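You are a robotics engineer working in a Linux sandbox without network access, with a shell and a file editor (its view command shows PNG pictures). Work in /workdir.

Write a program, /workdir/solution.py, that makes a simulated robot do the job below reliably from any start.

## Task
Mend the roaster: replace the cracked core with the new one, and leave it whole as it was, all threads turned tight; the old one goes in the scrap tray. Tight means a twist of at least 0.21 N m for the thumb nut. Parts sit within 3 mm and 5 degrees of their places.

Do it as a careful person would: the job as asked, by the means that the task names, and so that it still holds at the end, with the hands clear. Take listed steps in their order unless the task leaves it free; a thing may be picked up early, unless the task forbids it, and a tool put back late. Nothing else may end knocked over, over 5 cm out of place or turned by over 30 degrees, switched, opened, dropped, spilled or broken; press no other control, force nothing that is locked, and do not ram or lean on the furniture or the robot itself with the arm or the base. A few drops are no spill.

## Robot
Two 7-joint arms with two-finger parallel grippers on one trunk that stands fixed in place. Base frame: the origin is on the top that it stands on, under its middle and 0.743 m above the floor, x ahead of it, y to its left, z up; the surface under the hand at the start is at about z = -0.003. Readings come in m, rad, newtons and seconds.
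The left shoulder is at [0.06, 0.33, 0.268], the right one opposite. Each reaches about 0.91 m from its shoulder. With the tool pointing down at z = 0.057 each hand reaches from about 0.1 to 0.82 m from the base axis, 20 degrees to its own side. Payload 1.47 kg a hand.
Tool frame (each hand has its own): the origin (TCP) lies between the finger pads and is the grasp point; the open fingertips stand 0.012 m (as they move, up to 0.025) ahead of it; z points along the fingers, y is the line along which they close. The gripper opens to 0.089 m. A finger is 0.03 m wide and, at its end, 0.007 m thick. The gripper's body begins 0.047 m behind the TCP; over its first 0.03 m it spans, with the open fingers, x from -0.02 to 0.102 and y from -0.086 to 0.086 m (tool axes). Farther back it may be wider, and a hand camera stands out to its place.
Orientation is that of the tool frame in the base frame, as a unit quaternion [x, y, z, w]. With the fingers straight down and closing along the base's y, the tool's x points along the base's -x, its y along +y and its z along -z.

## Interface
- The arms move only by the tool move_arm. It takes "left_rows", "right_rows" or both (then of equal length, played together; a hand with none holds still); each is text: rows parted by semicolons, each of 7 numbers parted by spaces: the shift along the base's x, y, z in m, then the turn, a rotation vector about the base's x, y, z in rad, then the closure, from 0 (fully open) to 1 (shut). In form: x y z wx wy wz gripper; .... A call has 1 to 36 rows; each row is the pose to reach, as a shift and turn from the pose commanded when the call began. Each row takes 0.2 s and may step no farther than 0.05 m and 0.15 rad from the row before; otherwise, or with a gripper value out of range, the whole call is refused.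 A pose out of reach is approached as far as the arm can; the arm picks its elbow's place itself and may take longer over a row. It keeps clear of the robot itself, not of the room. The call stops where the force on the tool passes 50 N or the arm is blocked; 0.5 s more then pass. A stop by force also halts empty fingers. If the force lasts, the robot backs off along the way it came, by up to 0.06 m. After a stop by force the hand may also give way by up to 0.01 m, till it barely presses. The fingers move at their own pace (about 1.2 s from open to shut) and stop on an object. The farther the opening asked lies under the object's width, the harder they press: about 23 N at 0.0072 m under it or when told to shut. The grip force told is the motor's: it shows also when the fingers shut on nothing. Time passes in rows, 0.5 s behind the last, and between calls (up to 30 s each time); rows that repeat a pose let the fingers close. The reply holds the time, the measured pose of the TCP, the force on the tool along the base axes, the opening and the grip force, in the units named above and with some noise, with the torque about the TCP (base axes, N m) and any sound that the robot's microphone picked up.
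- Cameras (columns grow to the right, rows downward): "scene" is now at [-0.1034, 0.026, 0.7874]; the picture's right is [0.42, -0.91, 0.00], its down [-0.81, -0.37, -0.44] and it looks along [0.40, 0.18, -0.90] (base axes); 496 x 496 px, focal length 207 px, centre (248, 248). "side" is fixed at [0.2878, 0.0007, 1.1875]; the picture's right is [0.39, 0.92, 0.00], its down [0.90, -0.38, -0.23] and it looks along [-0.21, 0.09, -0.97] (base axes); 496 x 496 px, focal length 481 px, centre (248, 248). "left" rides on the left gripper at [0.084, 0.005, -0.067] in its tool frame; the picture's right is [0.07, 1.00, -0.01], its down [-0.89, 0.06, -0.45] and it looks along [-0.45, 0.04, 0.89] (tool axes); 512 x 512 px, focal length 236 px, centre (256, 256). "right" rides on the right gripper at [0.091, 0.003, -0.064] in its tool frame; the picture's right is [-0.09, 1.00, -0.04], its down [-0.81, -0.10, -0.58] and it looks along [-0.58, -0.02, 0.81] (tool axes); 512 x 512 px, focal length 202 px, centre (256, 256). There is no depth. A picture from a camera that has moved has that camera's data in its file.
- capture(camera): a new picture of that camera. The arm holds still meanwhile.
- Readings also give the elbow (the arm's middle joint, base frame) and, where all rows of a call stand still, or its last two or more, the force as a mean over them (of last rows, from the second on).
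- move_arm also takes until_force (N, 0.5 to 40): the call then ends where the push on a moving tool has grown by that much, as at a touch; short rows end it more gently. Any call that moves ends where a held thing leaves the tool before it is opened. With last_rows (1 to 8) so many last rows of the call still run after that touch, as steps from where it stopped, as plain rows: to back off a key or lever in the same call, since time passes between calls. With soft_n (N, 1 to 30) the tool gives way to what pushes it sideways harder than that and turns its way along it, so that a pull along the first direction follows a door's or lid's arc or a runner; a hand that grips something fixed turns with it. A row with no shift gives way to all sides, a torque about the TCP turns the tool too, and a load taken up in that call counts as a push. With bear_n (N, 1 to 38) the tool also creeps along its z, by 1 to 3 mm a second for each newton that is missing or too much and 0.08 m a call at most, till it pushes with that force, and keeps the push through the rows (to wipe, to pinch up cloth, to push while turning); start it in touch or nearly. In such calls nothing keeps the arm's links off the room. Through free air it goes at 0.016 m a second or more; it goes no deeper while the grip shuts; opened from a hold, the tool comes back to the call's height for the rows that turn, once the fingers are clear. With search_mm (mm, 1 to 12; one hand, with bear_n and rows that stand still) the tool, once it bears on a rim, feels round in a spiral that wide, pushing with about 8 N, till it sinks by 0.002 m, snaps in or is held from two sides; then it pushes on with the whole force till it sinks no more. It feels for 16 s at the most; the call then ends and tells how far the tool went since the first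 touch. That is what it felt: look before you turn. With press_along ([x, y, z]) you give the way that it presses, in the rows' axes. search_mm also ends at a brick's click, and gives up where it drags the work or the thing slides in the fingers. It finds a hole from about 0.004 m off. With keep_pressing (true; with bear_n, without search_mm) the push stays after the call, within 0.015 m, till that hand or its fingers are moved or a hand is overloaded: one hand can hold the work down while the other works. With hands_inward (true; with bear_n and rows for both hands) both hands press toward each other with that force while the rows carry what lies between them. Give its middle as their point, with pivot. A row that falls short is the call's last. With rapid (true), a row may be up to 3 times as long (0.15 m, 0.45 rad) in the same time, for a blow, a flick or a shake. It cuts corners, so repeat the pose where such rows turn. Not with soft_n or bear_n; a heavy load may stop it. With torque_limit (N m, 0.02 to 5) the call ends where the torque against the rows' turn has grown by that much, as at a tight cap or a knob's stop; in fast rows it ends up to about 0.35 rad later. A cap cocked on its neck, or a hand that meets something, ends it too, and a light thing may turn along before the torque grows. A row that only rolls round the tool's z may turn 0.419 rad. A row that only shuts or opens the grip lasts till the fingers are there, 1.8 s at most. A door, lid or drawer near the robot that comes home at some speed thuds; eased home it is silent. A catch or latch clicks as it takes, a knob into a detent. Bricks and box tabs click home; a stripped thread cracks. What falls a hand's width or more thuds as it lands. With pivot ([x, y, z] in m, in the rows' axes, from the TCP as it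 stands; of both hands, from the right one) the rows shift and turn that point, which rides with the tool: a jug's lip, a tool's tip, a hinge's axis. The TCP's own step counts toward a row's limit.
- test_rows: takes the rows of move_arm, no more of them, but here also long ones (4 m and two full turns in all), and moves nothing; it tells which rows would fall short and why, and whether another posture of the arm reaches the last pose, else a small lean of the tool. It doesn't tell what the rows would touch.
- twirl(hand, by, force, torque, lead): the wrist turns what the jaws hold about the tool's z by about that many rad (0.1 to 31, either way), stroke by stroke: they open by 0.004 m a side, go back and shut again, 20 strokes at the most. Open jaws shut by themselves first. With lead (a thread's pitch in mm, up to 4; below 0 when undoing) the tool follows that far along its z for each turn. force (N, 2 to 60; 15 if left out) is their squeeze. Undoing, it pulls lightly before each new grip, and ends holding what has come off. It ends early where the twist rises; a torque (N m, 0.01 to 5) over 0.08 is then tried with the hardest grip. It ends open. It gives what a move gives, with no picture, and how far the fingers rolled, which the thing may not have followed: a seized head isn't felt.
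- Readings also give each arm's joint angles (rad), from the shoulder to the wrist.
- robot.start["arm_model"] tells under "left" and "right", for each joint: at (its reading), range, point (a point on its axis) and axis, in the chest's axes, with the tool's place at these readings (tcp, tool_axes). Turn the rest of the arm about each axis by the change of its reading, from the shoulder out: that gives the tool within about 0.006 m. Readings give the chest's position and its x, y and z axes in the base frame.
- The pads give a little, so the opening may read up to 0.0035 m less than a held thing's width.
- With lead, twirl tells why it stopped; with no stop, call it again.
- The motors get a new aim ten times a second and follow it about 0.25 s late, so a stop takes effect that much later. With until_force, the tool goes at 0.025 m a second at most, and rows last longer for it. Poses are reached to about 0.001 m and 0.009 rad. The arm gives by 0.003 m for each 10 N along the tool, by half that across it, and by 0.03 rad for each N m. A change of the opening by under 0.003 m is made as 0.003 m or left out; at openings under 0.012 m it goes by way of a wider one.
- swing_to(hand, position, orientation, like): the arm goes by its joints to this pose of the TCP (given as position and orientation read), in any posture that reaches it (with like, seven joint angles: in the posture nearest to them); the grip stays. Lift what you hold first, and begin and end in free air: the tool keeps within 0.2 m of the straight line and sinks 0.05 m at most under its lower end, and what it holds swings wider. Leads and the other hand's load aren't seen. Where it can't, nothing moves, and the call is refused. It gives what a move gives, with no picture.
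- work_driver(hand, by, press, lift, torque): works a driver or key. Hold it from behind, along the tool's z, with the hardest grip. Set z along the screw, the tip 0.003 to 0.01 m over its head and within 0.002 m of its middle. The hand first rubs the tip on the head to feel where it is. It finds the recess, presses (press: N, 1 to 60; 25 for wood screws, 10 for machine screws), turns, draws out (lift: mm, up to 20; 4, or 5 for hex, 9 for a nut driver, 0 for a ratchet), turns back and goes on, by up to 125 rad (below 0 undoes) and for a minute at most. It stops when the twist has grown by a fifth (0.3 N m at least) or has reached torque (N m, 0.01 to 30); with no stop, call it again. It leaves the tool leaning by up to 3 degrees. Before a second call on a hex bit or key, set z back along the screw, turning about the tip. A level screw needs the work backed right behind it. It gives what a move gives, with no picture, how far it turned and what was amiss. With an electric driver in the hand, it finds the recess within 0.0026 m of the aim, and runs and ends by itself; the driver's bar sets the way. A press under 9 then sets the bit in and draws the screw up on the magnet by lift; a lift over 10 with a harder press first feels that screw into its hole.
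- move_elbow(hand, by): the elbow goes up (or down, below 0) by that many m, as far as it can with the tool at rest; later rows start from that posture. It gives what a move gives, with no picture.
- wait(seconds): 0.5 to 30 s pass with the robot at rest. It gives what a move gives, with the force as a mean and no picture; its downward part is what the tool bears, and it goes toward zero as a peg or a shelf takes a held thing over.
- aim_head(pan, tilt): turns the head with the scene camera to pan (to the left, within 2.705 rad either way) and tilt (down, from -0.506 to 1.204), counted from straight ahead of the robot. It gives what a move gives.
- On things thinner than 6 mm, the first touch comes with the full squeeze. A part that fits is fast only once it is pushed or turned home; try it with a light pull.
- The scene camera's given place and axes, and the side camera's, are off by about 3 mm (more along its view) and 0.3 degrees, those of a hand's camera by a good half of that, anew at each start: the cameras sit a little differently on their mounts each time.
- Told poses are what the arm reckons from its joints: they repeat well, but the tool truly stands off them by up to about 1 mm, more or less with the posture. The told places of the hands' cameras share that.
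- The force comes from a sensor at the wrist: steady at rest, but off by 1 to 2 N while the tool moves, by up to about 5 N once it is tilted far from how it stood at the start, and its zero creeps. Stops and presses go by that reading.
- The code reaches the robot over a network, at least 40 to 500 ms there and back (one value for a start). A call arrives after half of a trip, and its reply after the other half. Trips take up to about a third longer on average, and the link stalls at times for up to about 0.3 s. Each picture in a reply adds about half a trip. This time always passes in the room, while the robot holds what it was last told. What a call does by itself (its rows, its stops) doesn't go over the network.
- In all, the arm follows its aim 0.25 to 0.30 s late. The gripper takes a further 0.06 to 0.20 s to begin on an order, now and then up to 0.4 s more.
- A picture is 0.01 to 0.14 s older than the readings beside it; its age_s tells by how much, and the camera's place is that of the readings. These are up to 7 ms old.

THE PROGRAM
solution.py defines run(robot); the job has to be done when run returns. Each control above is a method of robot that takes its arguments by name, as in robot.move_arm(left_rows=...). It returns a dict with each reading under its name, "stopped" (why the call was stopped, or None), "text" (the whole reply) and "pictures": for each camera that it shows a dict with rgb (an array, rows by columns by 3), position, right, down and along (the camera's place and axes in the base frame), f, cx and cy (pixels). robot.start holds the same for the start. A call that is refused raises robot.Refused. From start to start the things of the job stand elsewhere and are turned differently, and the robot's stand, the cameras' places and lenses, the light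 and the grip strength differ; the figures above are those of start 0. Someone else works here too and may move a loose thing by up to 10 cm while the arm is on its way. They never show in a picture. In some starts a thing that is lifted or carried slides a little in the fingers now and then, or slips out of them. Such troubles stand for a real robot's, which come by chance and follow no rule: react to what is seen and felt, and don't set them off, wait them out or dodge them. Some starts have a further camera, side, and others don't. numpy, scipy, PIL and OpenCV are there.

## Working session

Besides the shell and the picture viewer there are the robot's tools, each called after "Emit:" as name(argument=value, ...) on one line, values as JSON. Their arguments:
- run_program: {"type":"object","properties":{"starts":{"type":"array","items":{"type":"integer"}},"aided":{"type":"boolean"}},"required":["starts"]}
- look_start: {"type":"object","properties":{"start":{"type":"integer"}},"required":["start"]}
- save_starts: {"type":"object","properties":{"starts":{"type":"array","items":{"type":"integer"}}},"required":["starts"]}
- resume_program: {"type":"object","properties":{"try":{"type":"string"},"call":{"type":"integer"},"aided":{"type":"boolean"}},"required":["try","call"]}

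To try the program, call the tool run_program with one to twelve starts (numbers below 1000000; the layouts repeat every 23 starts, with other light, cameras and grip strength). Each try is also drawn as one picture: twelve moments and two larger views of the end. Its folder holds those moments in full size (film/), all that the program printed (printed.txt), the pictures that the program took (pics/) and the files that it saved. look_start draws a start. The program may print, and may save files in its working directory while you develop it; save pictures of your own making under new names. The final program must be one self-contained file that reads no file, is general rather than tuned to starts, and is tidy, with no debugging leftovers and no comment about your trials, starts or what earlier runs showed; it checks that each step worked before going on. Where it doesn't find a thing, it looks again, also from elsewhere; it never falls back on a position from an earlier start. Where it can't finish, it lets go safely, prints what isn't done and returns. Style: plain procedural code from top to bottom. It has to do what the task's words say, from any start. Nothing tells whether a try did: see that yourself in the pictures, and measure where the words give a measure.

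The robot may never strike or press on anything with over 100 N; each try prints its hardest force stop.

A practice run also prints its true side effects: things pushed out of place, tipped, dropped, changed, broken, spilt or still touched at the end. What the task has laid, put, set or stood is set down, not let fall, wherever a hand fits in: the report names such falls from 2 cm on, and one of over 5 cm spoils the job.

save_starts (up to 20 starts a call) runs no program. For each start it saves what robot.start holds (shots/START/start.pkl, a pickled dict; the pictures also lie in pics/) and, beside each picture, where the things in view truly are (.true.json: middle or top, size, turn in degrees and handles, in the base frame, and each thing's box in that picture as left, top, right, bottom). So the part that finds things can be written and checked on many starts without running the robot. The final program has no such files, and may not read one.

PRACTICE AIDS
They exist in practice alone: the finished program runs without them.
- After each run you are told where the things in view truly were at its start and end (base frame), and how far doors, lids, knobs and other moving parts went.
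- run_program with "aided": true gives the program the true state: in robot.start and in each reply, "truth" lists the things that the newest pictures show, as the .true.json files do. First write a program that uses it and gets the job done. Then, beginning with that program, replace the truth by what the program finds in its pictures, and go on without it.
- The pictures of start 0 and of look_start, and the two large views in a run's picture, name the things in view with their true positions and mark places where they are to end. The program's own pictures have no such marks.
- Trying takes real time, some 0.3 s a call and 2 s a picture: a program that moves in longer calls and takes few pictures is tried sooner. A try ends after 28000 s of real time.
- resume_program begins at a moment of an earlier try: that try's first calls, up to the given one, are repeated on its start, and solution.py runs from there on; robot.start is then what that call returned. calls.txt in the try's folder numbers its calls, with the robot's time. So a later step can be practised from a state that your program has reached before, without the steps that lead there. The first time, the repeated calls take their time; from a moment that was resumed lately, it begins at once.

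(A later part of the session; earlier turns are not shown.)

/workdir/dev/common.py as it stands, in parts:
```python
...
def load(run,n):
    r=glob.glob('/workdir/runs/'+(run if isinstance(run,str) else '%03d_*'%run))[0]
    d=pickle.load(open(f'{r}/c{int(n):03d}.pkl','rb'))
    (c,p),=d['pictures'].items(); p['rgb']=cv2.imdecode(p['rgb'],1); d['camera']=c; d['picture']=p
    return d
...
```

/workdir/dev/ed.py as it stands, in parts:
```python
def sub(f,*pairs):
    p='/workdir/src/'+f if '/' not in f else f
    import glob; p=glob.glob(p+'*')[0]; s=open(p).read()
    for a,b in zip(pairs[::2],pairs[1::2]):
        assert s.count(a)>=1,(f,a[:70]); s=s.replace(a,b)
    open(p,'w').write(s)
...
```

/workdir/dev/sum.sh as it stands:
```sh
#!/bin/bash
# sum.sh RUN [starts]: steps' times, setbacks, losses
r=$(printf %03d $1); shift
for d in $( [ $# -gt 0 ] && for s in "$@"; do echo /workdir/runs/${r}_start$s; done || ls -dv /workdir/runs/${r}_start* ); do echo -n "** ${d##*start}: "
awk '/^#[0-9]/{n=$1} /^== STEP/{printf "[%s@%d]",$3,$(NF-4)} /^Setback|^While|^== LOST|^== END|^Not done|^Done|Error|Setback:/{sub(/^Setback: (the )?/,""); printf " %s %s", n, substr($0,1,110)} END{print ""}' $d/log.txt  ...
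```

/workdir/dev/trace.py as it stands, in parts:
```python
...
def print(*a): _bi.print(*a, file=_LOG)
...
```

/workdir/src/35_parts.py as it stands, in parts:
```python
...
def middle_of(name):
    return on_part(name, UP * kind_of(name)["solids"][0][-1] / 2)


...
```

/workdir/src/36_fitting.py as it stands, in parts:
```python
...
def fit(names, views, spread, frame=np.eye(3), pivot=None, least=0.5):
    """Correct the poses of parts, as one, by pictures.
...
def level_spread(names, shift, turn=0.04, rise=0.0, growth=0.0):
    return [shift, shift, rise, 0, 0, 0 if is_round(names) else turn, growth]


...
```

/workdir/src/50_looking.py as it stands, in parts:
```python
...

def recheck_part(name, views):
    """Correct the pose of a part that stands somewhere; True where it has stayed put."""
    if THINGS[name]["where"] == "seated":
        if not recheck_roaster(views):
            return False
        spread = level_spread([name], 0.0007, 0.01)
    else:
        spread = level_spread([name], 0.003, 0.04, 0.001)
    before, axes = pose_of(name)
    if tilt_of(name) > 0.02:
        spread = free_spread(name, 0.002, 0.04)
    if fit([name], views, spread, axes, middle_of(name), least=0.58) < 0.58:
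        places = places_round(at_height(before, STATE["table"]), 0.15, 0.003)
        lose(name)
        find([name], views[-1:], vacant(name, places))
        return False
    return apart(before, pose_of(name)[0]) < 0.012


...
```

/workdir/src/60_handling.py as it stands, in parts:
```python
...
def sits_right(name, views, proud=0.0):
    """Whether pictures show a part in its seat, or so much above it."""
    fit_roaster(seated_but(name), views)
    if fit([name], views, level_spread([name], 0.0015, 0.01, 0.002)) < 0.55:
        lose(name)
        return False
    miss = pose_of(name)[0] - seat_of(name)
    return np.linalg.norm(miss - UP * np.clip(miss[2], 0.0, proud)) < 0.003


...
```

```bash
cd /workdir && cat src/20_motion.py
```

```text
# ------------------------------------------------------------------ motion

class Setback(Exception):
    """A step did not work out."""


def take_in(reply):
    """Keep the readings of a reply."""
    for hand, arm in ARMS.items():
        if hand + "_position" in reply:
            arm.update(position=np.array(reply[hand + "_position"]),
                       tool=Rotation.from_quat(reply[hand + "_orientation"]).as_matrix(),
                       joints=np.array(reply[hand + "_joint angles"]),
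                       gap=reply[hand + "_finger_gap"], squeeze=reply[hand + "_grip_force"],
                       force=np.array(reply.get(hand + "_mean force", reply[hand + "_wrist_force"])),
                       moment=np.array(reply[hand + "_moment"]))
    return reply


def call(control, **arguments):
    try:
        return take_in(getattr(STATE["robot"], control)(**arguments))
    except STATE["robot"].Refused as refusal:
        raise Setback(f"{control} was refused: {refusal}") from None


def grips(hand):
    """Whether the opening and the squeeze are those of a hold on what the hand went for."""
    arm = ARMS[hand]
    return arm["squeeze"] > 8 and abs(arm["gap"] - arm["width"]) < 0.006


def checked(hand, reply):
    """A reply, provided that it tells of no stop but one asked for and of no lost load."""
    if reply["stopped"] and "asked" not in reply["stopped"]:
        raise Setback(f"the {hand} arm was {reply['stopped']}")
    for name in parts_that_are(hand):
        if not grips(hand):
            raise Setback(f"the {name} has left the {hand} hand")
    return reply


def note_aim(hand, position, tool):
    """Keep the pose that rows start from: the one last asked for, unless the arm did not get there."""
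    arm = ARMS[hand]
    there = (np.linalg.norm(position - arm["position"]) < 0.004
             and np.linalg.norm(turn_between(tool, arm["tool"])) < 0.025)
    arm["aim"], arm["aimed tool"] = (position, tool) if there else (arm["position"], arm["tool"])
    return there


def closure_for(gap):
    return float(np.clip(1 - gap / FULL_GAP, 0, 1))


def play(hand, rows, **options):
    """Run rows of shift, turn and closure with one hand."""
    arm, last = ARMS[hand], np.array(rows[-1])
    text = "; ".join(" ".join(f"{value:.5f}" for value in row) for row in rows)
    reply = call("move_arm", **{hand + "_rows": text}, **options)
    arm["closure"], shift = last[6], last[:3]
    if not reply["stopped"]:
        there = note_aim(hand, arm["aim"] + shift, about(last[3:6]) @ arm["aimed tool"])
        if not there and "out of reach" in reply["text"]:
            raise Setback(f"the {hand} arm falls short")
    elif "row's line" in reply["stopped"]:
        done = (arm["position"] - arm["aim"]) @ shift / (shift @ shift + 1e-12)
        note_aim(hand, arm["aim"] + done * shift, arm["aimed tool"])
    else:
        note_aim(hand, arm["position"], arm["tool"])
    return checked(hand, reply)


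def move(hand, position=None, tool=None, gap=None, step=0.04, rest=0, **options):
    """Go straight to a pose; rest is the number of still rows at the end."""
    arm = ARMS[hand]
    shift = np.zeros(3) if position is None else position - arm["aim"]
    turn = np.zeros(3) if tool is None else turn_between(arm["aimed tool"], tool)
    closure = arm["closure"] if gap is None else closure_for(gap)
    count = max(np.linalg.norm(shift) / step, np.linalg.norm(turn) / 0.14)
    count = int(np.clip(np.ceil(count), 1, 36 - rest))
    shares = np.r_[np.arange(1, count + 1) / count, np.ones(rest)]
    return play(hand, [[*(shift * s), *(turn * s), closure] for s in shares], **options)


def rise(hand, distance, step=0.02, **options):
    return move(hand, ARMS[hand]["aim"] + UP * distance, step=step, **options)


def lower(hand, distance, step=0.0015):
    """Go down by a distance at most; True where something is felt, twice over, on the way."""
    bottom = ARMS[hand]["position"][2] - distance
    for _ in range(3):
        height = ARMS[hand]["aim"][2]
        if not rise(hand, bottom - height, step, until_force=3.0)["stopped"]:
            return False
        if ARMS[hand]["position"][2] > height - 0.001:
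            break
    return True


def seed_postures(hand, positions, tools):
    """For each pose, a random posture that nearly reaches it."""
    pool = random_postures(hand, 6000)
    axes, origins = chain(hand, pool)
    have, want = origins[:, 8] - ARMS[hand]["shoulder"], positions - ARMS[hand]["shoulder"]
    misfit = cdist(np.c_[np.hypot(*want.T[:2]), want[:, 2]], np.c_[np.hypot(*have.T[:2]), have[:, 2]])
    nearest = np.argpartition(misfit, 60, axis=1)
    pick = nearest[np.arange(len(want)), STATE["dice"].integers(60, size=len(want))]
    swivel = bearing(want.T) - bearing(have[pick].T)
    roll = bearing(tools[:, :, 0].T) - bearing(axes[pick, 8, :, 0].T) - swivel
    seeds = pool[pick]
    seeds[:, 0] = wrapped(seeds[:, 0] - SIDE[hand] * swivel)
    seeds[:, 6] = wrapped(seeds[:, 6] + SIDE[hand] * roll)
    return seeds


def follow(hand, joints, positions, tools):
    """The postures that rows pass through, from each start along its list of poses."""
    sweep, worst = [], 0.0
    for k in range(positions.shape[1]):
        before = max(k - 1, 0)
        shift = positions[:, k] - positions[:, before]
        turn = turn_between(tools[:, before], tools[:, k])
        count = int(max(np.abs(shift).max() / 0.045, np.abs(turn).max() / 0.35)) + 1
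        for share in np.arange(1, count + 1) / count:
            joints, miss = solve_joints(hand, joints, positions[:, before] + share * shift,
                                        about(share * turn) @ tools[:, before], 3 if k else 7)
            sweep.append(joints)
            worst = np.maximum(worst, miss)
    return np.stack(sweep, 1), worst < 0.002


def joint_distance(first, second):
    return np.linalg.norm(np.subtract(second, first) * JOINT_WEIGHTS, axis=-1)


def try_postures(hand, seeds, ways, outfit, skip):
    """For each posture and its way, the postures that it leads through and the least room on them."""
    positions, tools = (np.array([[pose[k] for pose in way] for way in ways]) for k in (0, 1))
    sweeps, reached = follow(hand, seeds, positions, tools)
    room = np.where(reached & is_easy(sweeps[:, 0]), AMPLE_ROOM, -1.0)
    for k in range(sweeps.shape[1]):
        hopeful = np.flatnonzero(room > -0.01)
        if len(hopeful):
            room[hopeful] = np.minimum(room[hopeful], slack(hand, sweeps[hopeful, k], outfit, skip, alone=True))
    return sweeps, room


def best_plan(hand, ways, outfit, skip=(), costs=0.0, tries=400):
    """The best of several ways (lists of poses), with a posture that keeps it clear.

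    Gives None where none is clear.
    """
    index = np.resize(np.arange(len(ways)), tries)
    seeds = seed_postures(hand, *map(np.array, zip(*(ways[i][0] for i in index))))
    seeds[:len(ways)] = ARMS[hand]["joints"]
    sweeps, room = try_postures(hand, seeds, [ways[i] for i in index], outfit, skip)
    if -0.01 < room.max() < 0.012:
        leaders = np.resize(np.argsort(-room)[:min(20, np.sum(room > -0.01))], 200)
        index, seeds = index[leaders], sweeps[leaders, 0]
        seeds[20:] += STATE["dice"].normal(size=(180, 7)) * 0.3
        sweeps, room = try_postures(hand, seeds, [ways[i] for i in index], outfit, skip)
    journey = joint_distance(ARMS[hand]["joints"], sweeps[:, 0])
    writhing = np.abs(np.diff(sweeps[:, :, :6], axis=1)).max(2, initial=0.0).sum(1)
    twisting = (sweeps[:, 0, [2, 4]] ** 2).sum(1) + 2 * (np.abs(sweeps[:, 0, 1]) < 0.07)
    failures = (joint_distance(np.reshape(ARMS[hand]["dead ends"], (-1, 1, 7)), sweeps[:, 0]) < 0.8).sum(0)
    score = (room - 0.003 * journey - 0.002 * writhing - 0.001 * twisting - 0.02 * failures
             - np.maximum(ROOM_ENOUGH - room, 0.0) * 2 - np.broadcast_to(costs, len(ways))[index])
    best = np.where(room > 0, score, -np.inf).argmax()
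    if room[best] <= 0:
        return None
    return {"hand": hand, "index": index[best], "way": ways[index[best]], "sweep": sweeps[best],
            "room": room[best], "score": score[best], "failures": failures[best],
            "outfit": outfit, "skip": skip}


def path_through(stops):
    """Postures close together along the swings from each stop to the next."""
    return np.vstack([np.linspace(first, second, int(joint_distance(first, second) / 0.035) + 3)
                      for first, second in zip(stops, stops[1:])])


def is_gentle(hand, first, second):
    """Whether a swing keeps the tool near its straight line, and a load upright."""
    axes, origins = chain(hand, np.linspace(first, second, 9))
    tcp, lean = origins[:, 8], np.arccos(np.clip(-axes[:, 8, 2, 2], -1, 1))
    return (tcp[:, 2].min() > min(tcp[0, 2], tcp[-1, 2]) - 0.035
            and cdist(tcp, np.linspace(tcp[0], tcp[-1], 12)).min(1).max() < 0.15
            and lean.max() < max(lean[0], lean[-1]) + (0.15 if parts_that_are(hand) else 0.4))


def legs(hand, first, second):
    """The stops of the fewest gentle swings from one posture to another, or None."""
    for count in range(1, 5):
        stops = np.linspace(first, second, count + 1)
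        stops[1:-1] = levelled(hand, stops[1:-1])
        if is_easy(stops[1:-1]).all() and all(is_gentle(hand, *ends) for ends in zip(stops, stops[1:])):
            return stops
    return None


def swing_is_clear(hand, first, second, outfit, alone):
    """Whether the way from one posture to another keeps its distance from everything."""
    stops = legs(hand, first, second)
    if stops is None:
        return False
    path = path_through(stops)
    steps = np.arange(len(path))
    for some in (np.r_[steps[::5], -1], steps):
        room = slack(hand, path[some], outfit, alone=alone)
        eased = np.minimum(room[0] + 0.002 * steps, room[-1] + 0.002 * steps[::-1]) - 0.004
        wanted = np.clip(min(room[0], room[-1]) - 0.002, 0.008, SWING_MARGIN)
        if (room < np.minimum(eased, wanted)[some]).any():
            return False
    return True


def grow(hand, tree, target, allowed):
    """Add a step toward a posture to a tree of routes; gives the new route, if any."""
    route = tree[joint_distance([route[-1] for route in tree], target).argmin()]
    distance = joint_distance(route[-1], target)
    if distance > 0.7:
        target = levelled(hand, [route[-1] + (target - route[-1]) * 0.55 / distance])[0]
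    if allowed(route[-1], target):
        tree.append(route + [target])
        return tree[-1]
    return None


def find_route(hand, goal, alone, patience=1200):
    """The stops on the way to a posture: by way of lifts, or else by two random trees that meet."""
    outfit, dice, ends = outfit_of(hand), STATE["dice"], np.array([ARMS[hand]["joints"], goal])
    least = np.clip(slack(hand, ends, outfit, alone=alone).min(), 0.008, SWING_MARGIN)

    def clear(first, second):
        return swing_is_clear(hand, first, second, outfit, alone)

    def allowed(first, second):
        return (is_easy(second) and slack(hand, second, outfit, alone=alone)[0] >= least
                and clear(first, second))

    axes, origins = chain(hand, ends)
    lifts = np.outer([0.04, 0.08, 0.13, 0.19, 0.26], UP)
    trees = [[[end]] + [[end, up] for up in solve_joints(hand, [end] * 5, tcp + lifts, tool, 6)[0]
                        if allowed(end, up)]
             for end, tcp, tool in zip(ends, origins[:, 8], axes[:, 8])]
    pairs = sorted(((out, back[::-1]) for out in trees[0] for back in trees[1]),
                   key=lambda pair: route_length(pair[0] + pair[1]))
    routes = next(([out + home] for out, home in pairs if clear(out[-1], home[0])), [])
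    for turn in range(0 if routes else patience):
        own, other = trees[turn % 2], trees[1 - turn % 2]
        target = own[dice.integers(len(own))][-1] + dice.uniform(0.15, 0.9) * dice.normal(size=7)
        out = back = grow(hand, own, levelled(hand, [target])[0], allowed)
        for _ in range(12):
            back = back and grow(hand, other, out[-1], allowed)
            if back and back[-1] is out[-1]:
                routes.append(shortened((out + back[-2::-1])[::1 - 2 * (turn % 2)], clear))
                break
        if routes and len(routes) + turn / 100 > 6:
            break
    if not routes:
        return None
    best = min(routes, key=route_length)
    return [ends[0]] + [stop for pair in zip(best, best[1:]) for stop in legs(hand, *pair)[1:]]


def shortened(stops, clear):
    """A route without the stops that can be passed by."""
    route, here = [stops[0]], 0
    while here < len(stops) - 1:
        here = next(k for k in range(len(stops) - 1, here, -1)
                    if k == here + 1 or clear(stops[here], stops[k]))
        route.append(stops[here])
    return route


def route_length(stops):
    return (0.3 + joint_distance(stops[:-1], stops[1:])).sum()


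def swing(hand, first, second):
    """Swing from one posture to another, but go by rows where the robot finds that too near to itself."""
    axes, origins = chain(hand, second)
    position, tool = origins[0, 8], axes[0, 8]
    try:
        reply = call("swing_to", hand=hand, position=position.round(5).tolist(), like=second.round(4).tolist(),
                     orientation=Rotation.from_matrix(tool).as_quat().round(6).tolist())
    except Setback:
        if joint_distance(first, second) < 0.15:
            move(hand, position, tool, step=0.02)
        else:
            swing(hand, first, (first + second) / 2)
            swing(hand, (first + second) / 2, second)
    else:
        note_aim(hand, position, tool)
        checked(hand, reply)


def swing_along(hand, stops):
    """Swing through some postures; False where the arm strays from them."""
    for joints in stops:
        swing(hand, ARMS[hand]["joints"], joints)
        if np.abs(ARMS[hand]["joints"] - joints).max() > 0.14:
            return False
    return True


def make_way(hand, postures, outfit):
    """Take the other arm out of the space that this one needs; False where it is still in it."""
    other = OTHER[hand]
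    centres, radii = arm_balls(hand, postures, outfit)
    needed = (centres[:, UPPER_ARM:].reshape(-1, 3), np.tile(radii[UPPER_ARM:], len(postures)))

    def distances(joints):
        own, own_radii = arm_balls(other, joints)
        return np.concatenate([ball_distances(own[k:k + 40, UPPER_ARM:], own_radii[UPPER_ARM:], *needed)
                               for k in range(0, len(own), 40)])

    now = ARMS[other]["joints"]
    present = distances(now)[0]
    if present > 0.045:
        return True
    near = levelled(other, now + STATE["dice"].normal(size=(400, 7)) * 0.5)
    rests = np.vstack([near[is_easy(near)], random_postures(other, 800)])
    rests[:, 6] = np.clip(now[6], -2.7, 2.7)
    room = slack(other, rests, outfit_of(other))
    usable = (room > 0.004) & (chain(other, rests)[1][:, 8, 2] > 0.22)
    rests, room = rests[usable], room[usable]
    gaps = distances(np.vstack([rests, now]))[:-1]
    score = (np.minimum(gaps, 0.07) + 0.2 * np.minimum(gaps, 0.15) + np.minimum(room, 0.025)
             - 0.012 * joint_distance(now, rests))
    score[gaps < present + 0.008] = -np.inf
    for patience in (100, 100, 300, 300, 1200):
        if score.max(initial=-np.inf) == -np.inf:
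            break
        rest = rests[score.argmax()]
        route = find_route(other, rest, False, patience)
        if route and swing_along(other, route[1:]):
            break
        score -= 0.03 * (joint_distance(rests, rest) < 0.8) * (route is None)
    return distances(ARMS[other]["joints"])[0] >= SELF_MARGIN


def travel(plan):
    """Swing to the beginning of a plan, with the other arm out of the way; False where there is no route."""
    hand, sweep = plan["hand"], plan["sweep"]
    outfit = np.vstack([outfit_of(hand), plan["outfit"]])
    STATE["plan"] = plan
    for _ in range(6):
        route = find_route(hand, sweep[0], alone=True)
        if route and not make_way(hand, np.vstack([path_through(route)[::4], sweep]), outfit):
            route = make_way(hand, sweep, outfit) and find_route(hand, sweep[0], alone=False)
        if not route:
            break
        if swing_along(hand, route[1:]) or still_clear(plan):
            return True
    give_up_plan()
    return False


def give_up_plan():
    """Note that the latest plan has failed, so that another is chosen next."""
    plan = STATE.pop("plan", None)
    if plan:
        ARMS[plan["hand"]]["dead ends"].append(plan["sweep"][0])


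def still_clear(plan):
    """Whether the hand is at a plan's beginning, in a posture that serves as well."""
    hand = plan["hand"]
    positions, tools = (np.array([part]) for part in zip(*plan["way"]))
    if np.linalg.norm(positions[0, 0] - ARMS[hand]["position"]) > 0.005:
        return False
    sweeps, reached = follow(hand, ARMS[hand]["joints"], positions, tools)
    room = slack(hand, sweeps[0], plan["outfit"], plan["skip"]).min()
    return reached[0] and room > plan["room"] / 2
```

```bash
cd /workdir && cat > /tmp/e.py <<'EOF'
exec(open('dev/ed.py').read())
sub('50', '''        spread = level_spread([name], 0.0007, 0.01)
    else:
        spread = level_spread([name], 0.003, 0.04, 0.001)
''', '''        spread, least = level_spread([name], 0.0007, 0.01), seated_share(name)
    else:
        spread, least = level_spread([name], 0.003, 0.04, 0.001), 0.58
''',
'''    if fit([name], views, spread, axes, middle_of(name), least=0.58) < 0.58:''',
'''    if fit([name], views, spread, axes, middle_of(name), least=least) < least:''',
'''def recheck_part(name, views):''',
'''def seated_share(name):
    """How much of a seated part's outline has to show; a nut stands out little against the yoke."""
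    return 0.45 if "nut" in name else 0.55


def recheck_part(name, views):''')
sub('60', '''0.0015, 0.01, 0.002)) < 0.55:''', '''0.0015, 0.01, 0.002)) < seated_share(name):''')
EOF
python3 /tmp/e.py && dev/build.sh && cat src/36_fitting.py | head -290
```

```text
# ----------------------------------------------------------- finding parts

def hidden(view, points):
    """Which points lie behind a part, behind the robot or outside the picture."""
    toward = view["position"] - points
    toward /= np.linalg.norm(toward, axis=1, keepdims=True)
    steps = np.cumsum(np.geomspace(0.002, 0.012, 45))[:, None, None]
    trail = points + steps * toward
    ahead = (trail - view["position"]) @ view["axes"][:, 2] > 0.02
    blocked = np.zeros(ahead.shape, bool)
    for name in THINGS:
        place, axes = pose_of(name, view)
        local = (trail - place) @ axes / STATE["scale"]
        solid = block_distances(local, kind_of(name)["solids"]).min(2) < -0.0007
        blocked |= solid & (apart(local.T, UP).T > kind_of(name).get("bore", -1) + 0.0007)
    if view["camera"] in ARMS:
        local = (trail - view["tcp"]) @ view["tool"]
        blocked |= block_distances(local, view["fingers"]).min(2) < 0.0005
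    outside = (np.abs(project(view, points) - view["centre"]) > view["centre"] - 3).any(1)
    return (blocked & ahead).any(0) | outside | behind_robot(view, points)


def outline(name, view):
    """The points, with directions, where a part should show an edge in a picture."""
    place, axes = pose_of(name)
    eye = (view["position"] - place) @ axes / STATE["scale"]
    kind = fallen_kind_of(name) if tilt_of(name) > 0.55 else kind_of(name)
    rows = list(kind["edges"])
    for radius, foot, top in kind["walls"]:
        if apart(eye, UP) > 1.15 * radius:
            for way in (1, -1):
                limb = radius * heading(bearing(eye) + way * np.arccos(radius / apart(eye, UP)))
                rows.append(line(limb + UP * foot, limb + UP * top, 10))
    rows = np.vstack(rows)
    rows = np.c_[on_part(name, rows[:, :3]), rows[:, 3:] @ axes.T]
    return rows[~hidden(view, rows[:, :3])]


def nearest_edges(view, pixels, normals, window):
    """How far along its normal each pixel has an edge, and whether it has one at all."""
    offsets = np.arange(-window - 0.5, window + 0.6, 0.5)
    across = pixels[:, None] + offsets[:, None] * normals[:, None]
    strength, crosswise = (
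        np.linalg.norm(sample(view["smooth"], across + step) - sample(view["smooth"], across - step), axis=2)
        for step in (0.6 * normals[:, None], 0.6 * normals[:, None, ::-1] * [1, -1]))
    before, here, after = strength[:, :-2], strength[:, 1:-1], strength[:, 2:]
    peaks = (here >= before) & (here > after) & (here > 2 * crosswise[:, 1:-1]) & (here > view["grain"])
    merit = peaks * np.sqrt(here) / (1 + (offsets[1:-1] / window) ** 2)
    best = np.arange(len(pixels)), merit.argmax(1)
    bend = np.minimum(before - 2 * here + after, -1e-6)
    return (offsets[1:-1] + np.clip(0.25 * (before - after) / bend, -0.25, 0.25))[best], peaks[best]


def edge_support(view, points, further):
    """For each set of points, how much edge runs from them toward their further points."""
    pixels = project(view, points)
    x, y = np.moveaxis(project(view, further) - pixels, -1, 0)
    field = sample(view["field"], pixels)
    return ((field[..., 0] * (y * y - x * x) - field[..., 1] * 2 * x * y) / (x * x + y * y + 1e-12)).sum(-1)


def settle(outlines, spread, frame, pivot):
    """The motion that lays outlines on the edges in their pictures.

    The spread tells how far they may be off: three shifts and three turns in
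    the frame's axes, and their growth. Gives the share of the outlines that
    has an edge, the seven changes, and a function that moves points by them.
    """
    normals = [project(view, rows[:, :3] + 1e-3 * rows[:, 3:]) - project(view, rows[:, :3])
               for view, rows in outlines]
    normals = [n[:, ::-1] * [1, -1] / np.linalg.norm(n, axis=1, keepdims=True) for n in normals]
    units = np.diag(spread)[np.flatnonzero(spread)]

    def carried(guess, points):
        change = guess @ units
        turn = np.swapaxes(about(change[..., 3:6] @ frame.T), -1, -2)
        growth = 1 + change[..., None, 6:]
        return pivot + change[..., None, :3] @ frame.T + (points - pivot) @ turn * growth

    def pixels(guess):
        return [project(view, carried(guess, rows[:, :3])) for view, rows in outlines]

    def edges(guess, window):
        found = [nearest_edges(view, spots, normal, window)
                 for (view, _), spots, normal in zip(outlines, pixels(guess), normals)]
        return map(np.concatenate, zip(*found))

    def refined(guess):
        here = np.vstack(pixels(guess))
        slopes = np.stack([((np.vstack(pixels(guess + step)) - here) * np.vstack(normals)).sum(1) / 0.01
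                           for step in 0.01 * np.eye(len(units))], 1)
        for window in (5, 5, 4, 3, 3, 2, 2, 2):
            offsets, found = edges(guess, window)
            weighed = slopes.T * (0.4 * found / (1 + (3 * offsets / window) ** 2))
            guess = guess + np.linalg.solve(weighed @ slopes + np.eye(len(units)), weighed @ offsets - guess)
        offsets, found = edges(guess, 2)
        return np.mean(found * np.exp(-(offsets / 1.2) ** 2)), guess

    guesses, support = STATE["dice"].normal(size=(3000, len(units))), 0.0
    for view, rows in outlines:
        some = rows[::len(rows) // 80 + 1]
        support = support + edge_support(view, carried(guesses, some[:, :3]),
                                         carried(guesses, some[:, :3] + 1e-3 * some[:, 3:]))
    starts = [np.zeros(len(units)), *guesses[np.argsort(-support)[:5]]]
    share, best = max(map(refined, starts), key=lambda result: result[0] - 0.003 * result[1] @ result[1])
    return share, best @ units, lambda point: carried(best, point[None])[0]


def fit(names, views, spread, frame=np.eye(3), pivot=None, least=0.5):
    """Correct the poses of parts, as one, by pictures.

    Gives the share of their outline that was seen; under the least share they
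    are left as they were.
    """
    outlines = [(view, np.vstack([outline(name, view) for name in names])) for view in views]
    outlines = [(view, rows) for view, rows in outlines if len(rows) >= 15]
    if not outlines:
        return 0.0
    share, change, carried = settle(outlines, spread, frame, pose_of(names[0])[0] if pivot is None else pivot)
    if share >= least:
        for name in names:
            place, axes = pose_of(name)
            set_pose(name, carried(place), about(frame @ change[3:6]) @ axes)
        STATE["scale"] *= 1 + change[6]
    return share


def calibrate(view):
    """Correct a hand camera's place by where it shows the wide open fingers."""
    arm = ARMS[view["camera"]]
    rows = np.vstack([FINGER_EDGES, FINGER_EDGES * [1, -1, 1, 1, -1, 1]])
    rows = np.c_[view["tcp"] + rows[:, :3] @ view["tool"].T, rows[:, 3:] @ view["tool"].T]
    share, change, _ = settle([(view, rows)], [0.0022] * 3 + [0] * 4, view["tool"], view["tcp"])
    if share > 0.68:
        arm["mounts"].append(arm["mount"] - change[:3])
        view["position"] += view["tool"] @ (np.median(arm["mounts"], axis=0) - arm["mount"])
        arm["mount"] = np.median(arm["mounts"], axis=0)


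def is_round(names):
    return not {"base", "yoke"} & set(names)


def level_spread(names, shift, turn=0.04, rise=0.0, growth=0.0):
    return [shift, shift, rise, 0, 0, 0 if is_round(names) else turn, growth]


def free_spread(name, shift, turn):
    return [shift, shift, shift, turn, turn, 0 if is_round([name]) else turn, 0]


def shown(name, views):
    """The largest share of a part's edges that one of the pictures should show."""
    return max(len(outline(name, view)) for view in views) / len(np.vstack(kind_of(name)["edges"]))


def move_model(names, place, axes):
    """Give the first part a new pose; the others go with it."""
    old_place, old_axes = pose_of(names[0])
    turn = about(turn_between(old_axes, axes))
    for name in names:
        own_place, own_axes = pose_of(name)
        set_pose(name, place + turn @ (own_place - old_place), turn @ own_axes)


def shift_model(names, shift):
    for name in names:
        place, axes = pose_of(name)
        set_pose(name, place + shift, axes)


def likeness(names, views, places):
    """For each place, how much the pictures' tones look like the topmost parts standing there."""
    place, axes = pose_of(names[0])
    scores = []
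    central = [name for name in names if apart(pose_of(name)[0], place) < 0.02]
    for name in central[central.index("jacket") if "jacket" in central else -1:]:
        for rows in kind_of(name)["cues"]:
            pairs = (on_part(name, rows[:, :6].reshape(-1, 3)) - place) @ axes
            seen = np.stack([tones_round(view, places, pairs) for view in views])
            votes = np.tanh(((seen[:, :, ::2] - seen[:, :, 1::2]) * rows[:, 6:]).sum(3))
            scores.append(np.nansum(votes, (0, 2)) / np.maximum(np.isfinite(votes).sum((0, 2)), len(rows)))
    return (np.mean(scores, 0) + np.min(scores, 0)) / 2


def best_turn(names, views):
    """The turn about their axis at which the parts' edges agree best with the pictures."""
    place, axes = pose_of(names[0])
    turns = about(np.outer(np.radians(np.arange(-90, 90, 1.5)), UP))
    support = 0.0
    for name in names:
        rows = np.vstack(kind_of(name)["edges"])
        ends = [place + (on_part(name, points) - place) @ turns.transpose(0, 2, 1)
                for points in (rows[:, :3], rows[:, :3] + 1e-3 * rows[:, 3:])]
        support = support + sum(edge_support(view, *ends) for view in views)
    return turns[np.argmax(support)] @ axes


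def find(names, views, places, growth=0.0, least=0.6):
    """Look for parts that stand upright at any of some places; True where they are seen."""
    before = best = dict(THINGS), STATE["scale"]
    for name in set(names) - set(THINGS):
        set_pose(name, STATE["scale"] * np.array(PARTS[name][1]), np.eye(3), "seated" if names[1:] else "loose")
    supposed, scores = dict(THINGS), likeness(names, views, places)
    for _ in range(6):
        if scores.max() < 0.15:
            break
        place = places[scores.argmax()]
        scores[apart(places.T, place) < 0.015] = -1
        move_model(names, place, about(UP * bearing(pose_of(names[0])[1][:, 0])))
        fit(names, views, level_spread(names, 0.004, turn=0, growth=growth), least=0.0)
        if not is_round(names):
            move_model(names, pose_of(names[0])[0], best_turn(names, views))
        share = fit(names, views, level_spread(names, 0.002, rise=0.001, growth=growth), least=0.0)
        if (share >= least and max(shown(name, views) for name in names) > 0.35
                and likeness(names, views, pose_of(names[0])[0][None]) > 0.15):
            least, best = share, (dict(THINGS), STATE["scale"])
        THINGS.update(supposed)
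        STATE["scale"] = before[1]
    THINGS.clear()
    THINGS.update(best[0])
    STATE["scale"] = best[1]
    return best is not before


def fallen_support(name, views, places, axes):
    """For each place, how much the pictures' edges look like a round part lying there."""
    kind, scale, support = fallen_kind_of(name), STATE["scale"], 0.0
    for view in views:
        toward = view["position"] - places.mean(0)
        rows = np.vstack(kind["edges"])[::2]
        trail = rows[:, :3] + np.outer([0.003, 0.006], toward @ axes / np.linalg.norm(toward))[:, None]
        rows = rows[block_distances(trail, kind["solids"]).min((0, 2)) > -0.0003]
        points = places[:, None] + scale * rows[:, :3] @ axes.T
        support = support + edge_support(view, points, points + 1e-3 * rows[:, 3:] @ axes.T)
        side = np.cross(axes[:, 2], view["position"] - places)[:, None]
        side /= np.linalg.norm(side, axis=2, keepdims=True)
        for radius, foot, top in kind["walls"]:
            for way in (1, -1):
                wall = way * radius * side + np.outer(np.linspace(foot, top, 8), axes[:, 2])
                points = places[:, None] + scale * wall
                support = support + edge_support(view, points, points + 1e-3 * axes[:, 2])
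    return support


def find_fallen(name, views, places, least):
    """Look for a part that lies aslant, on its side or upside down, at any of some places."""
    kind, scale, best = fallen_kind_of(name), STATE["scale"], THINGS.pop(name, None)
    for tilt, height in kind["rests"]:
        yaws = np.radians(np.arange(0, 360 if tilt < np.pi else 1, 6))
        turns = about(np.outer(yaws, UP)) @ about([0.0, -tilt, 0.0])
        feet = scale * (UP * height - kind["solids"][0][-1] / 2 * turns[:, :, 2] * [1, 1, 0])
        scores = np.array([fallen_support(name, views, places + foot, axes)
                           for foot, axes in zip(feet, turns)])
        for _ in range(8):
            turn, spot = np.unravel_index(scores.argmax(), scores.shape)
            alike = turns[:, :, 1] @ turns[turn, :, 1] > 0.9
            scores[np.ix_(alike, apart(places.T, places[spot]) < 0.4 * kind["width"])] = -np.inf
            set_pose(name, places[spot] + feet[turn], turns[turn], "loose")
            for shift in (0.002, 0.001):
                spread = free_spread(name, shift, 30 * shift)
                share = fit([name], views, spread, pose_of(name)[1], middle_of(name), least=0.0)
            if share >= least and shown(name, views) > 0.3:
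                least, best = share, THINGS[name]
            del THINGS[name]
    if best:
        THINGS[name] = best


def places_round(centre, reach, step):
    """A level grid of places within some reach of a centre."""
    ticks = np.arange(-reach, reach + step / 2, step)
    offsets = np.stack(np.meshgrid(ticks, ticks, [0.0]), -1).reshape(-1, 3)
    return centre + offsets[np.linalg.norm(offsets, axis=1) <= reach]
```

```bash
cd /workdir && cat src/*.py > /tmp/clean.py && (python3 -m pyflakes /tmp/clean.py 2>&1 | head; python3 -c "
import ast,sys
ast.parse(open('/tmp/clean.py').read())"; grep -n "seated_share" /tmp/clean.py); cat dev/s.sh; cat dev/build.sh
```

```text
python3.13: No module named pyflakes
1521:def seated_share(name):
1531:        spread, least = level_spread([name], 0.0007, 0.01), seated_share(name)
2033:    if fit([name], views, level_spread([name], 0.0015, 0.01, 0.002)) < seated_share(name):
#!/bin/bash
W=${W:-900} /workdir/dev/sum.sh "$@" | sed 's/\(\[[0-9]*@[0-9]*\]\)\+\(\[[0-9]*@[0-9]*\]\)/\2/g; s/#[0-9]* [a-z]* arm was stopped[^#]*held thing left[^#]*//g; s/: the roaster is mended. #[0-9]* == END//'
#!/bin/bash
# build.sh [stop step] [resume dir] [resume step] ; extra code from $EXTRA
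cd /workdir
R=None
if [ -n "$2" ]; then N=$(grep "== STEP $3 " runs/$2/log.txt | sed 's/.*after call \([0-9]*\).*/\1/'); R="('/workdir/runs/$2', $3, $N)"; echo resume call $N; fi
( cat src/*.py dev/trace.py $EXTRA; echo "_STOP, _RESUME = ${1:-99}, $R" ) > solution.py
python3 -m pyflakes solution.py 2>/dev/null | grep -v redefinition; python3 -m py_compile solution.py
```

Emit:
run_program(starts=[70,88,75,77,80,81,83], aided=true)

```text
start 70: the program ran to its end; ended at 1917 s after 1417 calls; force stops 0; side effects: none; picture: runs/047_start70/film.png
truly, at the start (base frame, m): roaster base middle [0.039, 0.17, 0.079], turned 88.0 degrees; new core middle [0.091, -0.233, 0.051], turned 100.0 degrees; roaster jacket middle [0.034, 0.17, 0.097], turned 88.0 degrees; clamp yoke middle [0.034, 0.17, 0.149], turned 88.0 degrees; roaster lid middle [0.034, 0.17, 0.184], turned 88.0 degrees; thumb nut middle [0.032, 0.101, 0.162], turned 88.0 degrees; thumb nut middle [0.036, 0.239, 0.162], turned 88.0 degrees; scrap tray top [0.032, 0.492, -0.003], turned 96.0 degrees
truly, at the end (base frame, m): roaster base middle [0.037, 0.174, 0.079], turned 92.0 degrees; new core middle [0.032, 0.173, 0.079], turned -40.0 degrees; roaster jacket middle [0.032, 0.173, 0.097], turned 115.0 degrees; clamp yoke middle [0.031, 0.173, 0.149], turned 92.0 degrees; roaster lid middle [0.032, 0.172, 0.184], turned 160.0 degrees; thumb nut middle [0.034, 0.104, 0.162], turned -1.0 degrees; thumb nut middle [0.029, 0.243, 0.162], turned 123.0 degrees; cracked core middle [0.032, 0.493, 0.055], turned -104.0 degrees; scrap tray top [0.032, 0.492, -0.003], turned 96.0 degrees; scrap tray middle [0.032, 0.492, 0.008], turned 96.0 degrees

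start 88: the program ran to its end; ended at 1071 s after 596 calls; force stops 0; side effects: none; picture: runs/047_start88/film.png
truly, at the start (base frame, m): roaster base middle [0.185, -0.119, 0.081], turned -107.0 degrees; new core middle [0.039, 0.171, 0.053], turned -131.0 degrees; roaster jacket middle [0.19, -0.121, 0.1], turned -107.0 degrees; clamp yoke middle [0.19, -0.121, 0.153], turned -107.0 degrees; roaster lid middle [0.19, -0.121, 0.188], turned -107.0 degrees; thumb nut middle [0.21, -0.053, 0.166], turned -107.0 degrees; thumb nut middle [0.17, -0.188, 0.166], turned -107.0 degrees; scrap tray top [0.156, -0.528, -0.002], turned -75.0 degrees; leaflet middle [0.467, -0.215, 0.129], turned -78.0 degrees; scrap tray middle [0.156, -0.528, 0.008], turned -75.0 degrees
truly, at the end (base frame, m): roaster base middle [0.183, -0.12, 0.081], turned -107.0 degrees; new core middle [0.188, -0.122, 0.082], turned 107.0 degrees; roaster jacket middle [0.188, -0.122, 0.1], turned -106.0 degrees; clamp yoke middle [0.188, -0.121, 0.153], turned -107.0 degrees; roaster lid middle [0.189, -0.123, 0.188], turned -129.0 degrees; thumb nut middle [0.208, -0.055, 0.166], turned -162.0 degrees; thumb nut middle [0.168, -0.189, 0.166], turned -178.0 degrees; cracked core middle [0.15, -0.535, 0.057], turned -174.0 degrees; scrap tray top [0.156, -0.528, -0.002], turned -75.0 degrees; scrap tray middle [0.156, -0.528, 0.008], turned -75.0 degrees

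start 75: the program ran to its end; ended at 1032 s after 674 calls; force stops 0; side effects: none; picture: runs/047_start75/film.png
truly, at the start (base frame, m): roaster base middle [0.189, 0.13, 0.079], turned -83.0 degrees; new core middle [0.179, 0.522, 0.051], turned -91.0 degrees; roaster jacket middle [0.195, 0.131, 0.098], turned -83.0 degrees; clamp yoke middle [0.195, 0.131, 0.151], turned -83.0 degrees; roaster lid middle [0.195, 0.131, 0.186], turned -83.0 degrees; thumb nut middle [0.186, 0.201, 0.163], turned -83.0 degrees; thumb nut middle [0.204, 0.061, 0.163], turned -83.0 degrees; scrap tray top [0.178, -0.165, -0.005], turned -98.0 degrees; leaflet middle [0.51, 0.136, 0.125], turned -102.0 degrees
truly, at the end (base frame, m): roaster base middle [0.188, 0.129, 0.079], turned -82.0 degrees; new core middle [0.194, 0.13, 0.079], turned -139.0 degrees; roaster jacket middle [0.194, 0.13, 0.098], turned -124.0 degrees; clamp yoke middle [0.194, 0.129, 0.151], turned -82.0 degrees; roaster lid middle [0.194, 0.131, 0.186], turned -56.0 degrees; thumb nut middle [0.184, 0.199, 0.163], turned -41.0 degrees; thumb nut middle [0.203, 0.06, 0.163], turned -127.0 degrees; cracked core middle [0.174, -0.16, 0.055], turned 160.0 degrees; scrap tray top [0.178, -0.165, -0.005], turned -98.0 degrees; scrap tray middle [0.178, -0.165, 0.006], turned -98.0 degrees

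start 77: the program ran to its end; ended at 1164 s after 708 calls; force stops 0; side effects: none; picture: runs/047_start77/film.png
truly, at the start (base frame, m): roaster base middle [0.173, 0.16, 0.082], turned -99.0 degrees; new core middle [0.273, 0.468, 0.054], turned -72.0 degrees; roaster jacket middle [0.179, 0.159, 0.101], turned -99.0 degrees; clamp yoke middle [0.179, 0.159, 0.155], turned -99.0 degrees; roaster lid middle [0.179, 0.159, 0.191], turned -99.0 degrees; thumb nut middle [0.19, 0.23, 0.168], turned -99.0 degrees; thumb nut middle [0.168, 0.089, 0.168], turned -99.0 degrees; scrap tray top [0.134, -0.18, -0.003], turned -117.0 degrees; leaflet middle [0.39, 0.016, 0.126], turned -100.0 degrees
truly, at the end (base frame, m): roaster base middle [0.173, 0.16, 0.082], turned -99.0 degrees; new core middle [0.179, 0.159, 0.083], turned 105.0 degrees; roaster jacket middle [0.178, 0.16, 0.101], turned -145.0 degrees; clamp yoke middle [0.179, 0.159, 0.155], turned -99.0 degrees; roaster lid middle [0.178, 0.16, 0.191], turned -54.0 degrees; thumb nut middle [0.19, 0.23, 0.168], turned -128.0 degrees; thumb nut middle [0.167, 0.089, 0.168], turned -23.0 degrees; cracked core middle [0.131, -0.182, 0.058], turned -112.0 degrees; scrap tray top [0.134, -0.18, -0.003], turned -117.0 degrees; scrap tray middle [0.134, -0.18, 0.009], turned -117.0 degrees; leaflet middle [0.39, 0.016, 0.126], turned -100.0 degrees

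start 80: the program ran to its end; ended at 922 s after 634 calls; force stops 0; side effects: none; picture: runs/047_start80/film.png
truly, at the start (base frame, m): roaster base middle [0.168, -0.117, 0.087], turned -81.0 degrees; new core middle [0.02, 0.17, 0.056], turned -105.0 degrees; roaster jacket middle [0.174, -0.116, 0.108], turned -81.0 degrees; clamp yoke middle [0.174, -0.116, 0.165], turned -81.0 degrees; roaster lid middle [0.174, -0.116, 0.203], turned -81.0 degrees; thumb nut middle [0.162, -0.04, 0.179], turned -81.0 degrees; thumb nut middle [0.186, -0.192, 0.179], turned -81.0 degrees; scrap tray top [0.083, -0.517, -0.005], turned -91.0 degrees; leaflet middle [0.451, -0.188, 0.131], turned -102.0 degrees
truly, at the end (base frame, m): roaster base middle [0.168, -0.117, 0.087], turned -81.0 degrees; new core middle [0.174, -0.116, 0.087], turned -89.0 degrees; roaster jacket middle [0.174, -0.116, 0.108], turned -57.0 degrees; clamp yoke middle [0.175, -0.116, 0.165], turned -81.0 degrees; roaster lid middle [0.176, -0.116, 0.203], turned -103.0 degrees; thumb nut middle [0.162, -0.041, 0.179], turned 38.0 degrees; thumb nut middle [0.186, -0.192, 0.179], turned 131.0 degrees; cracked core middle [0.085, -0.514, 0.06], turned 136.0 degrees; scrap tray top [0.083, -0.517, -0.005], turned -91.0 degrees; scrap tray middle [0.083, -0.517, 0.006], turned -91.0 degrees; wire basket middle [0.485, 0.259, 0.054], turned -118.0 degrees

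start 81: the program ran to its end; ended at 848 s after 569 calls; force stops 0; side effects: none; picture: runs/047_start81/film.png
truly, at the start (base frame, m): roaster base middle [0.201, -0.105, 0.093], turned -60.0 degrees; new core middle [0.092, 0.145, 0.061], turned -135.0 degrees; roaster jacket middle [0.206, -0.102, 0.114], turned -60.0 degrees; clamp yoke middle [0.206, -0.102, 0.174], turned -60.0 degrees; roaster lid middle [0.206, -0.102, 0.214], turned -60.0 degrees; thumb nut middle [0.167, -0.033, 0.188], turned -60.0 degrees; thumb nut middle [0.246, -0.171, 0.188], turned -60.0 degrees; scrap tray top [0.14, -0.494, -0.002], turned -91.0 degrees; leaflet middle [0.484, -0.097, 0.131], turned -85.0 degrees
truly, at the end (base frame, m): roaster base middle [0.201, -0.105, 0.093], turned -61.0 degrees; new core middle [0.206, -0.102, 0.093], turned 165.0 degrees; roaster jacket middle [0.206, -0.102, 0.114], turned -38.0 degrees; clamp yoke middle [0.207, -0.102, 0.174], turned -60.0 degrees; roaster lid middle [0.206, -0.103, 0.214], turned -126.0 degrees; thumb nut middle [0.167, -0.032, 0.188], turned 73.0 degrees; thumb nut middle [0.246, -0.171, 0.188], turned -135.0 degrees; cracked core middle [0.157, -0.493, 0.065], turned 6.0 degrees; scrap tray top [0.14, -0.494, -0.002], turned -91.0 degrees; scrap tray middle [0.14, -0.494, 0.009], turned -91.0 degrees

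start 83: the program ran to its end; ended at 846 s after 573 calls; force stops 0; side effects: none; picture: runs/047_start83/film.png
truly, at the start (base frame, m): roaster base middle [0.227, -0.127, 0.093], turned -65.0 degrees; new core middle [0.114, 0.192, 0.062], turned -125.0 degrees; roaster jacket middle [0.232, -0.125, 0.113], turned -65.0 degrees; clamp yoke middle [0.232, -0.125, 0.17], turned -65.0 degrees; roaster lid middle [0.232, -0.125, 0.208], turned -65.0 degrees; thumb nut middle [0.2, -0.056, 0.184], turned -65.0 degrees; thumb nut middle [0.265, -0.193, 0.184], turned -65.0 degrees; scrap tray top [0.18, -0.532, 0.002], turned -72.0 degrees; leaflet middle [0.483, -0.16, 0.13], turned -95.0 degrees
truly, at the end (base frame, m): roaster base middle [0.227, -0.127, 0.093], turned -65.0 degrees; new core middle [0.232, -0.124, 0.093], turned -122.0 degrees; roaster jacket middle [0.234, -0.123, 0.113], turned -65.0 degrees; clamp yoke middle [0.233, -0.124, 0.17], turned -65.0 degrees; roaster lid middle [0.235, -0.124, 0.208], turned -65.0 degrees; thumb nut middle [0.2, -0.056, 0.184], turned -77.0 degrees; thumb nut middle [0.265, -0.193, 0.184], turned -173.0 degrees; cracked core middle [0.177, -0.517, 0.066], turned -112.0 degrees; scrap tray top [0.18, -0.532, 0.002], turned -72.0 degrees; scrap tray middle [0.18, -0.532, 0.013], turned -72.0 degrees; leaflet middle [0.483, -0.16, 0.13], turned -95.0 degrees
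```

```bash
cd /workdir; dev/s.sh 47 | head -40; python3 dev/nipstat.py 47 | head -40
```

```text
** 70: [15@1845] #1414 Done t 1917.3
** 75: [1@125] #120 second nut has left the left hand. #120 == LOST second nut [0.186,0.201,0.215] [([0.186, 0.202, 0.219], 1), ([0.33, 0.215, -0.001], 0)][5@376] #229 == LOST cracked core [0.196,0.131,0.121] [([0.195, 0.131, 0.079], 0)][15@981] #674 Done t 1032.0
** 77: [15@1120] #708 Done t 1163.8
** 80: [15@884] #634 Done t 922.3
** 81: [15@811] #569 Done t 848.1
** 83: [15@811] #573 Done t 845.9
** 88: [15@1007] #596 Done t 1070.4
047_start70 moved 4/4 endF 1.8 | L0.5 N28 0.26 F0,-1,1 | L0.0 N28 0.30 F-0,1,-2 | L0.5 N28 0.26 F-0,-0,0 |
047_start75 moved 1/1 endF 2.8 | L0.0 N28 0.32 F-0,-0,0 | L0.0 N28 0.32 F0,0,0 | L0.0 N28 0.35 F0,-0,-3 |
047_start77 moved 0/0 endF 1.2 | L0.0 N28 0.33 F-0,1,0 | L0.0 N28 0.33 F-1,-0,-3 | L0.0 N28 0.37 F1,-1,-2 |
047_start80 moved 0/0 endF 1.8 | L0.0 N28 0.34 F-0,0,0 | L0.0 N28 0.35 F-0,-0,0 | L0.0 N28 0.35 F-0,0,-2 |
047_start81 moved 0/-1 endF 1.3 | L0.0 N28 0.35 F-0,1,-0 | L0.0 N28 0.38 F0,-0,1 | L0.0 N28 0.34 F-0,1,-1 |
047_start83 moved 0/0 endF 1.3 | L0.0 N28 0.37 F-1,-0,-4 | L0.0 N28 0.35 F-1,0,0 | L0.0 N28 0.36 F-0,1,0 |
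047_start88 moved 2/0 endF 2.7 | L0.0 N21 0.28 F0,0,0 | L0.0 N21 0.26 F1,1,-1 | L0.0 N21 0.27 F-0,-0,-0 |
```

View /workdir/runs/047_start88/film.png

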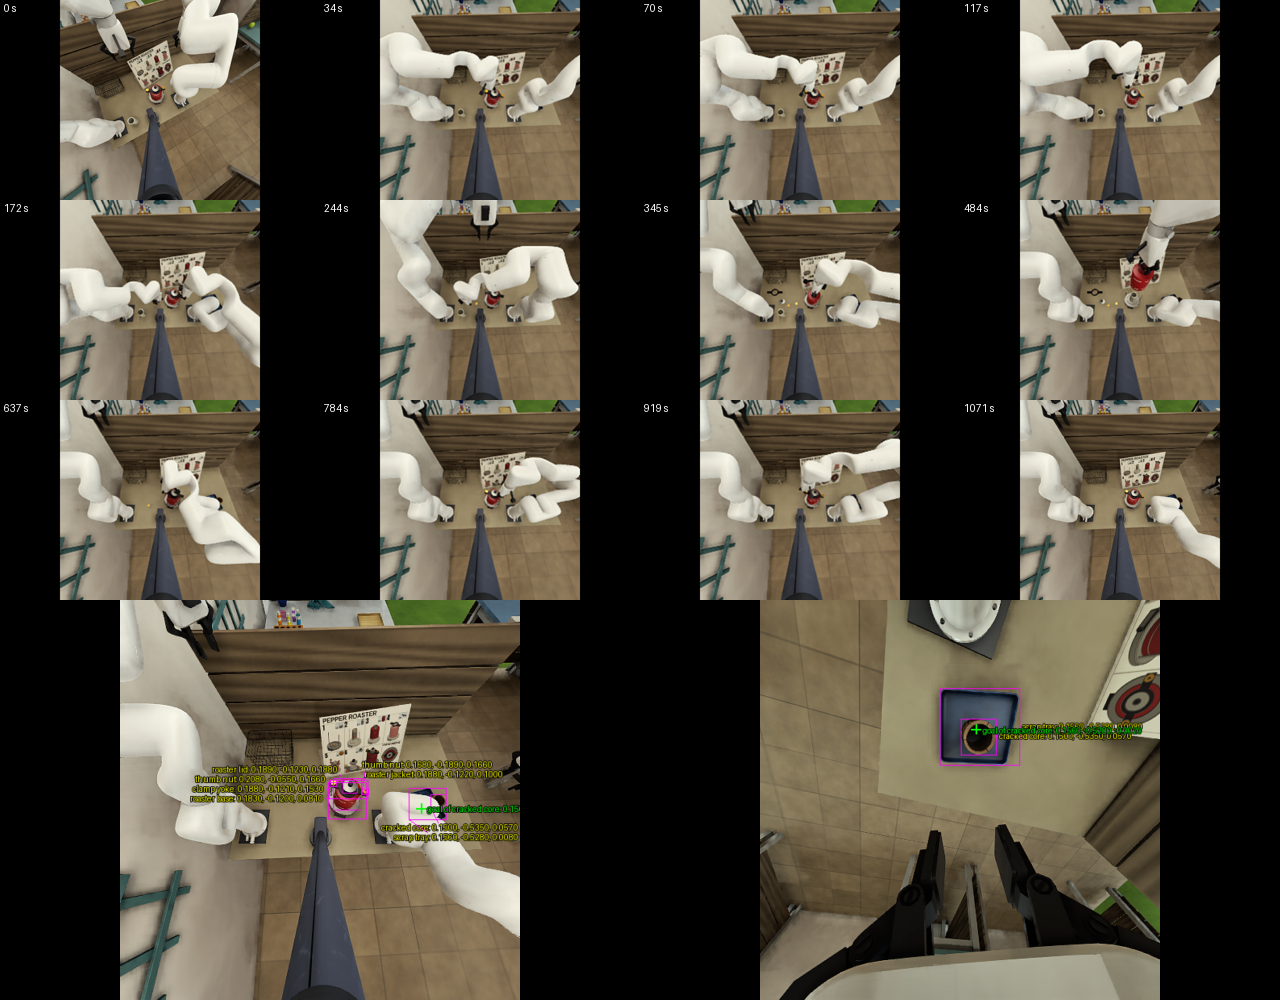

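```bash
cd /workdir && cat > /tmp/leaf.py <<'EOF'
import glob, json, numpy as np, cv2, pickle, os
tiles=[]
for d in sorted(glob.glob('shots/*'), key=lambda p:int(p.split('/')[-1]))[:40]:
    best=None
    for j in glob.glob(d+'/pics/*.true.json'):
        t=json.load(open(j))
        things=t if isinstance(t,list) else t.get('things',t)
        for th in things:
            if th.get('name')=='leaflet' and th.get('box'):
                l,tp,r,b=th['box']
                if min(l,tp)>2 and max(r,b)<490:
                    a=(r-l)*(b-tp)
                    if best is None or a>best[0]: best=(a,j.replace('.true.json','.png'),th['box'])
    if best:
        im=cv2.imread(best[1]); l,t,r,b=map(int,best[2])
        c=cv2.resize(im[t:b,l:r],(400,330),interpolation=cv2.INTER_CUBIC)
        cv2.putText(c,d.split('/')[-1],(5,20),0,0.7,(0,255,0),2)
        tiles.append((best[0],c))
tiles=[c for a,c in sorted(tiles,key=lambda x:-x[0])[:9]]
print(len(tiles))
while len(tiles)%3: tiles.append(np.zeros_like(tiles[0]))
cv2.imwrite('pics/m.png',np.vstack([np.hstack(tiles[i:i+3]) for i in range(0,len(tiles),3)]))
EOF
python3 /tmp/leaf.py; ls shots | wc -l; ls shots/0/pics | head
```

```text
9
46
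000_left.json
000_left.png
000_left.true.json
000_right.json
000_right.png
000_right.true.json
000_scene.json
000_scene.png
000_scene.true.json
000_side.json
```

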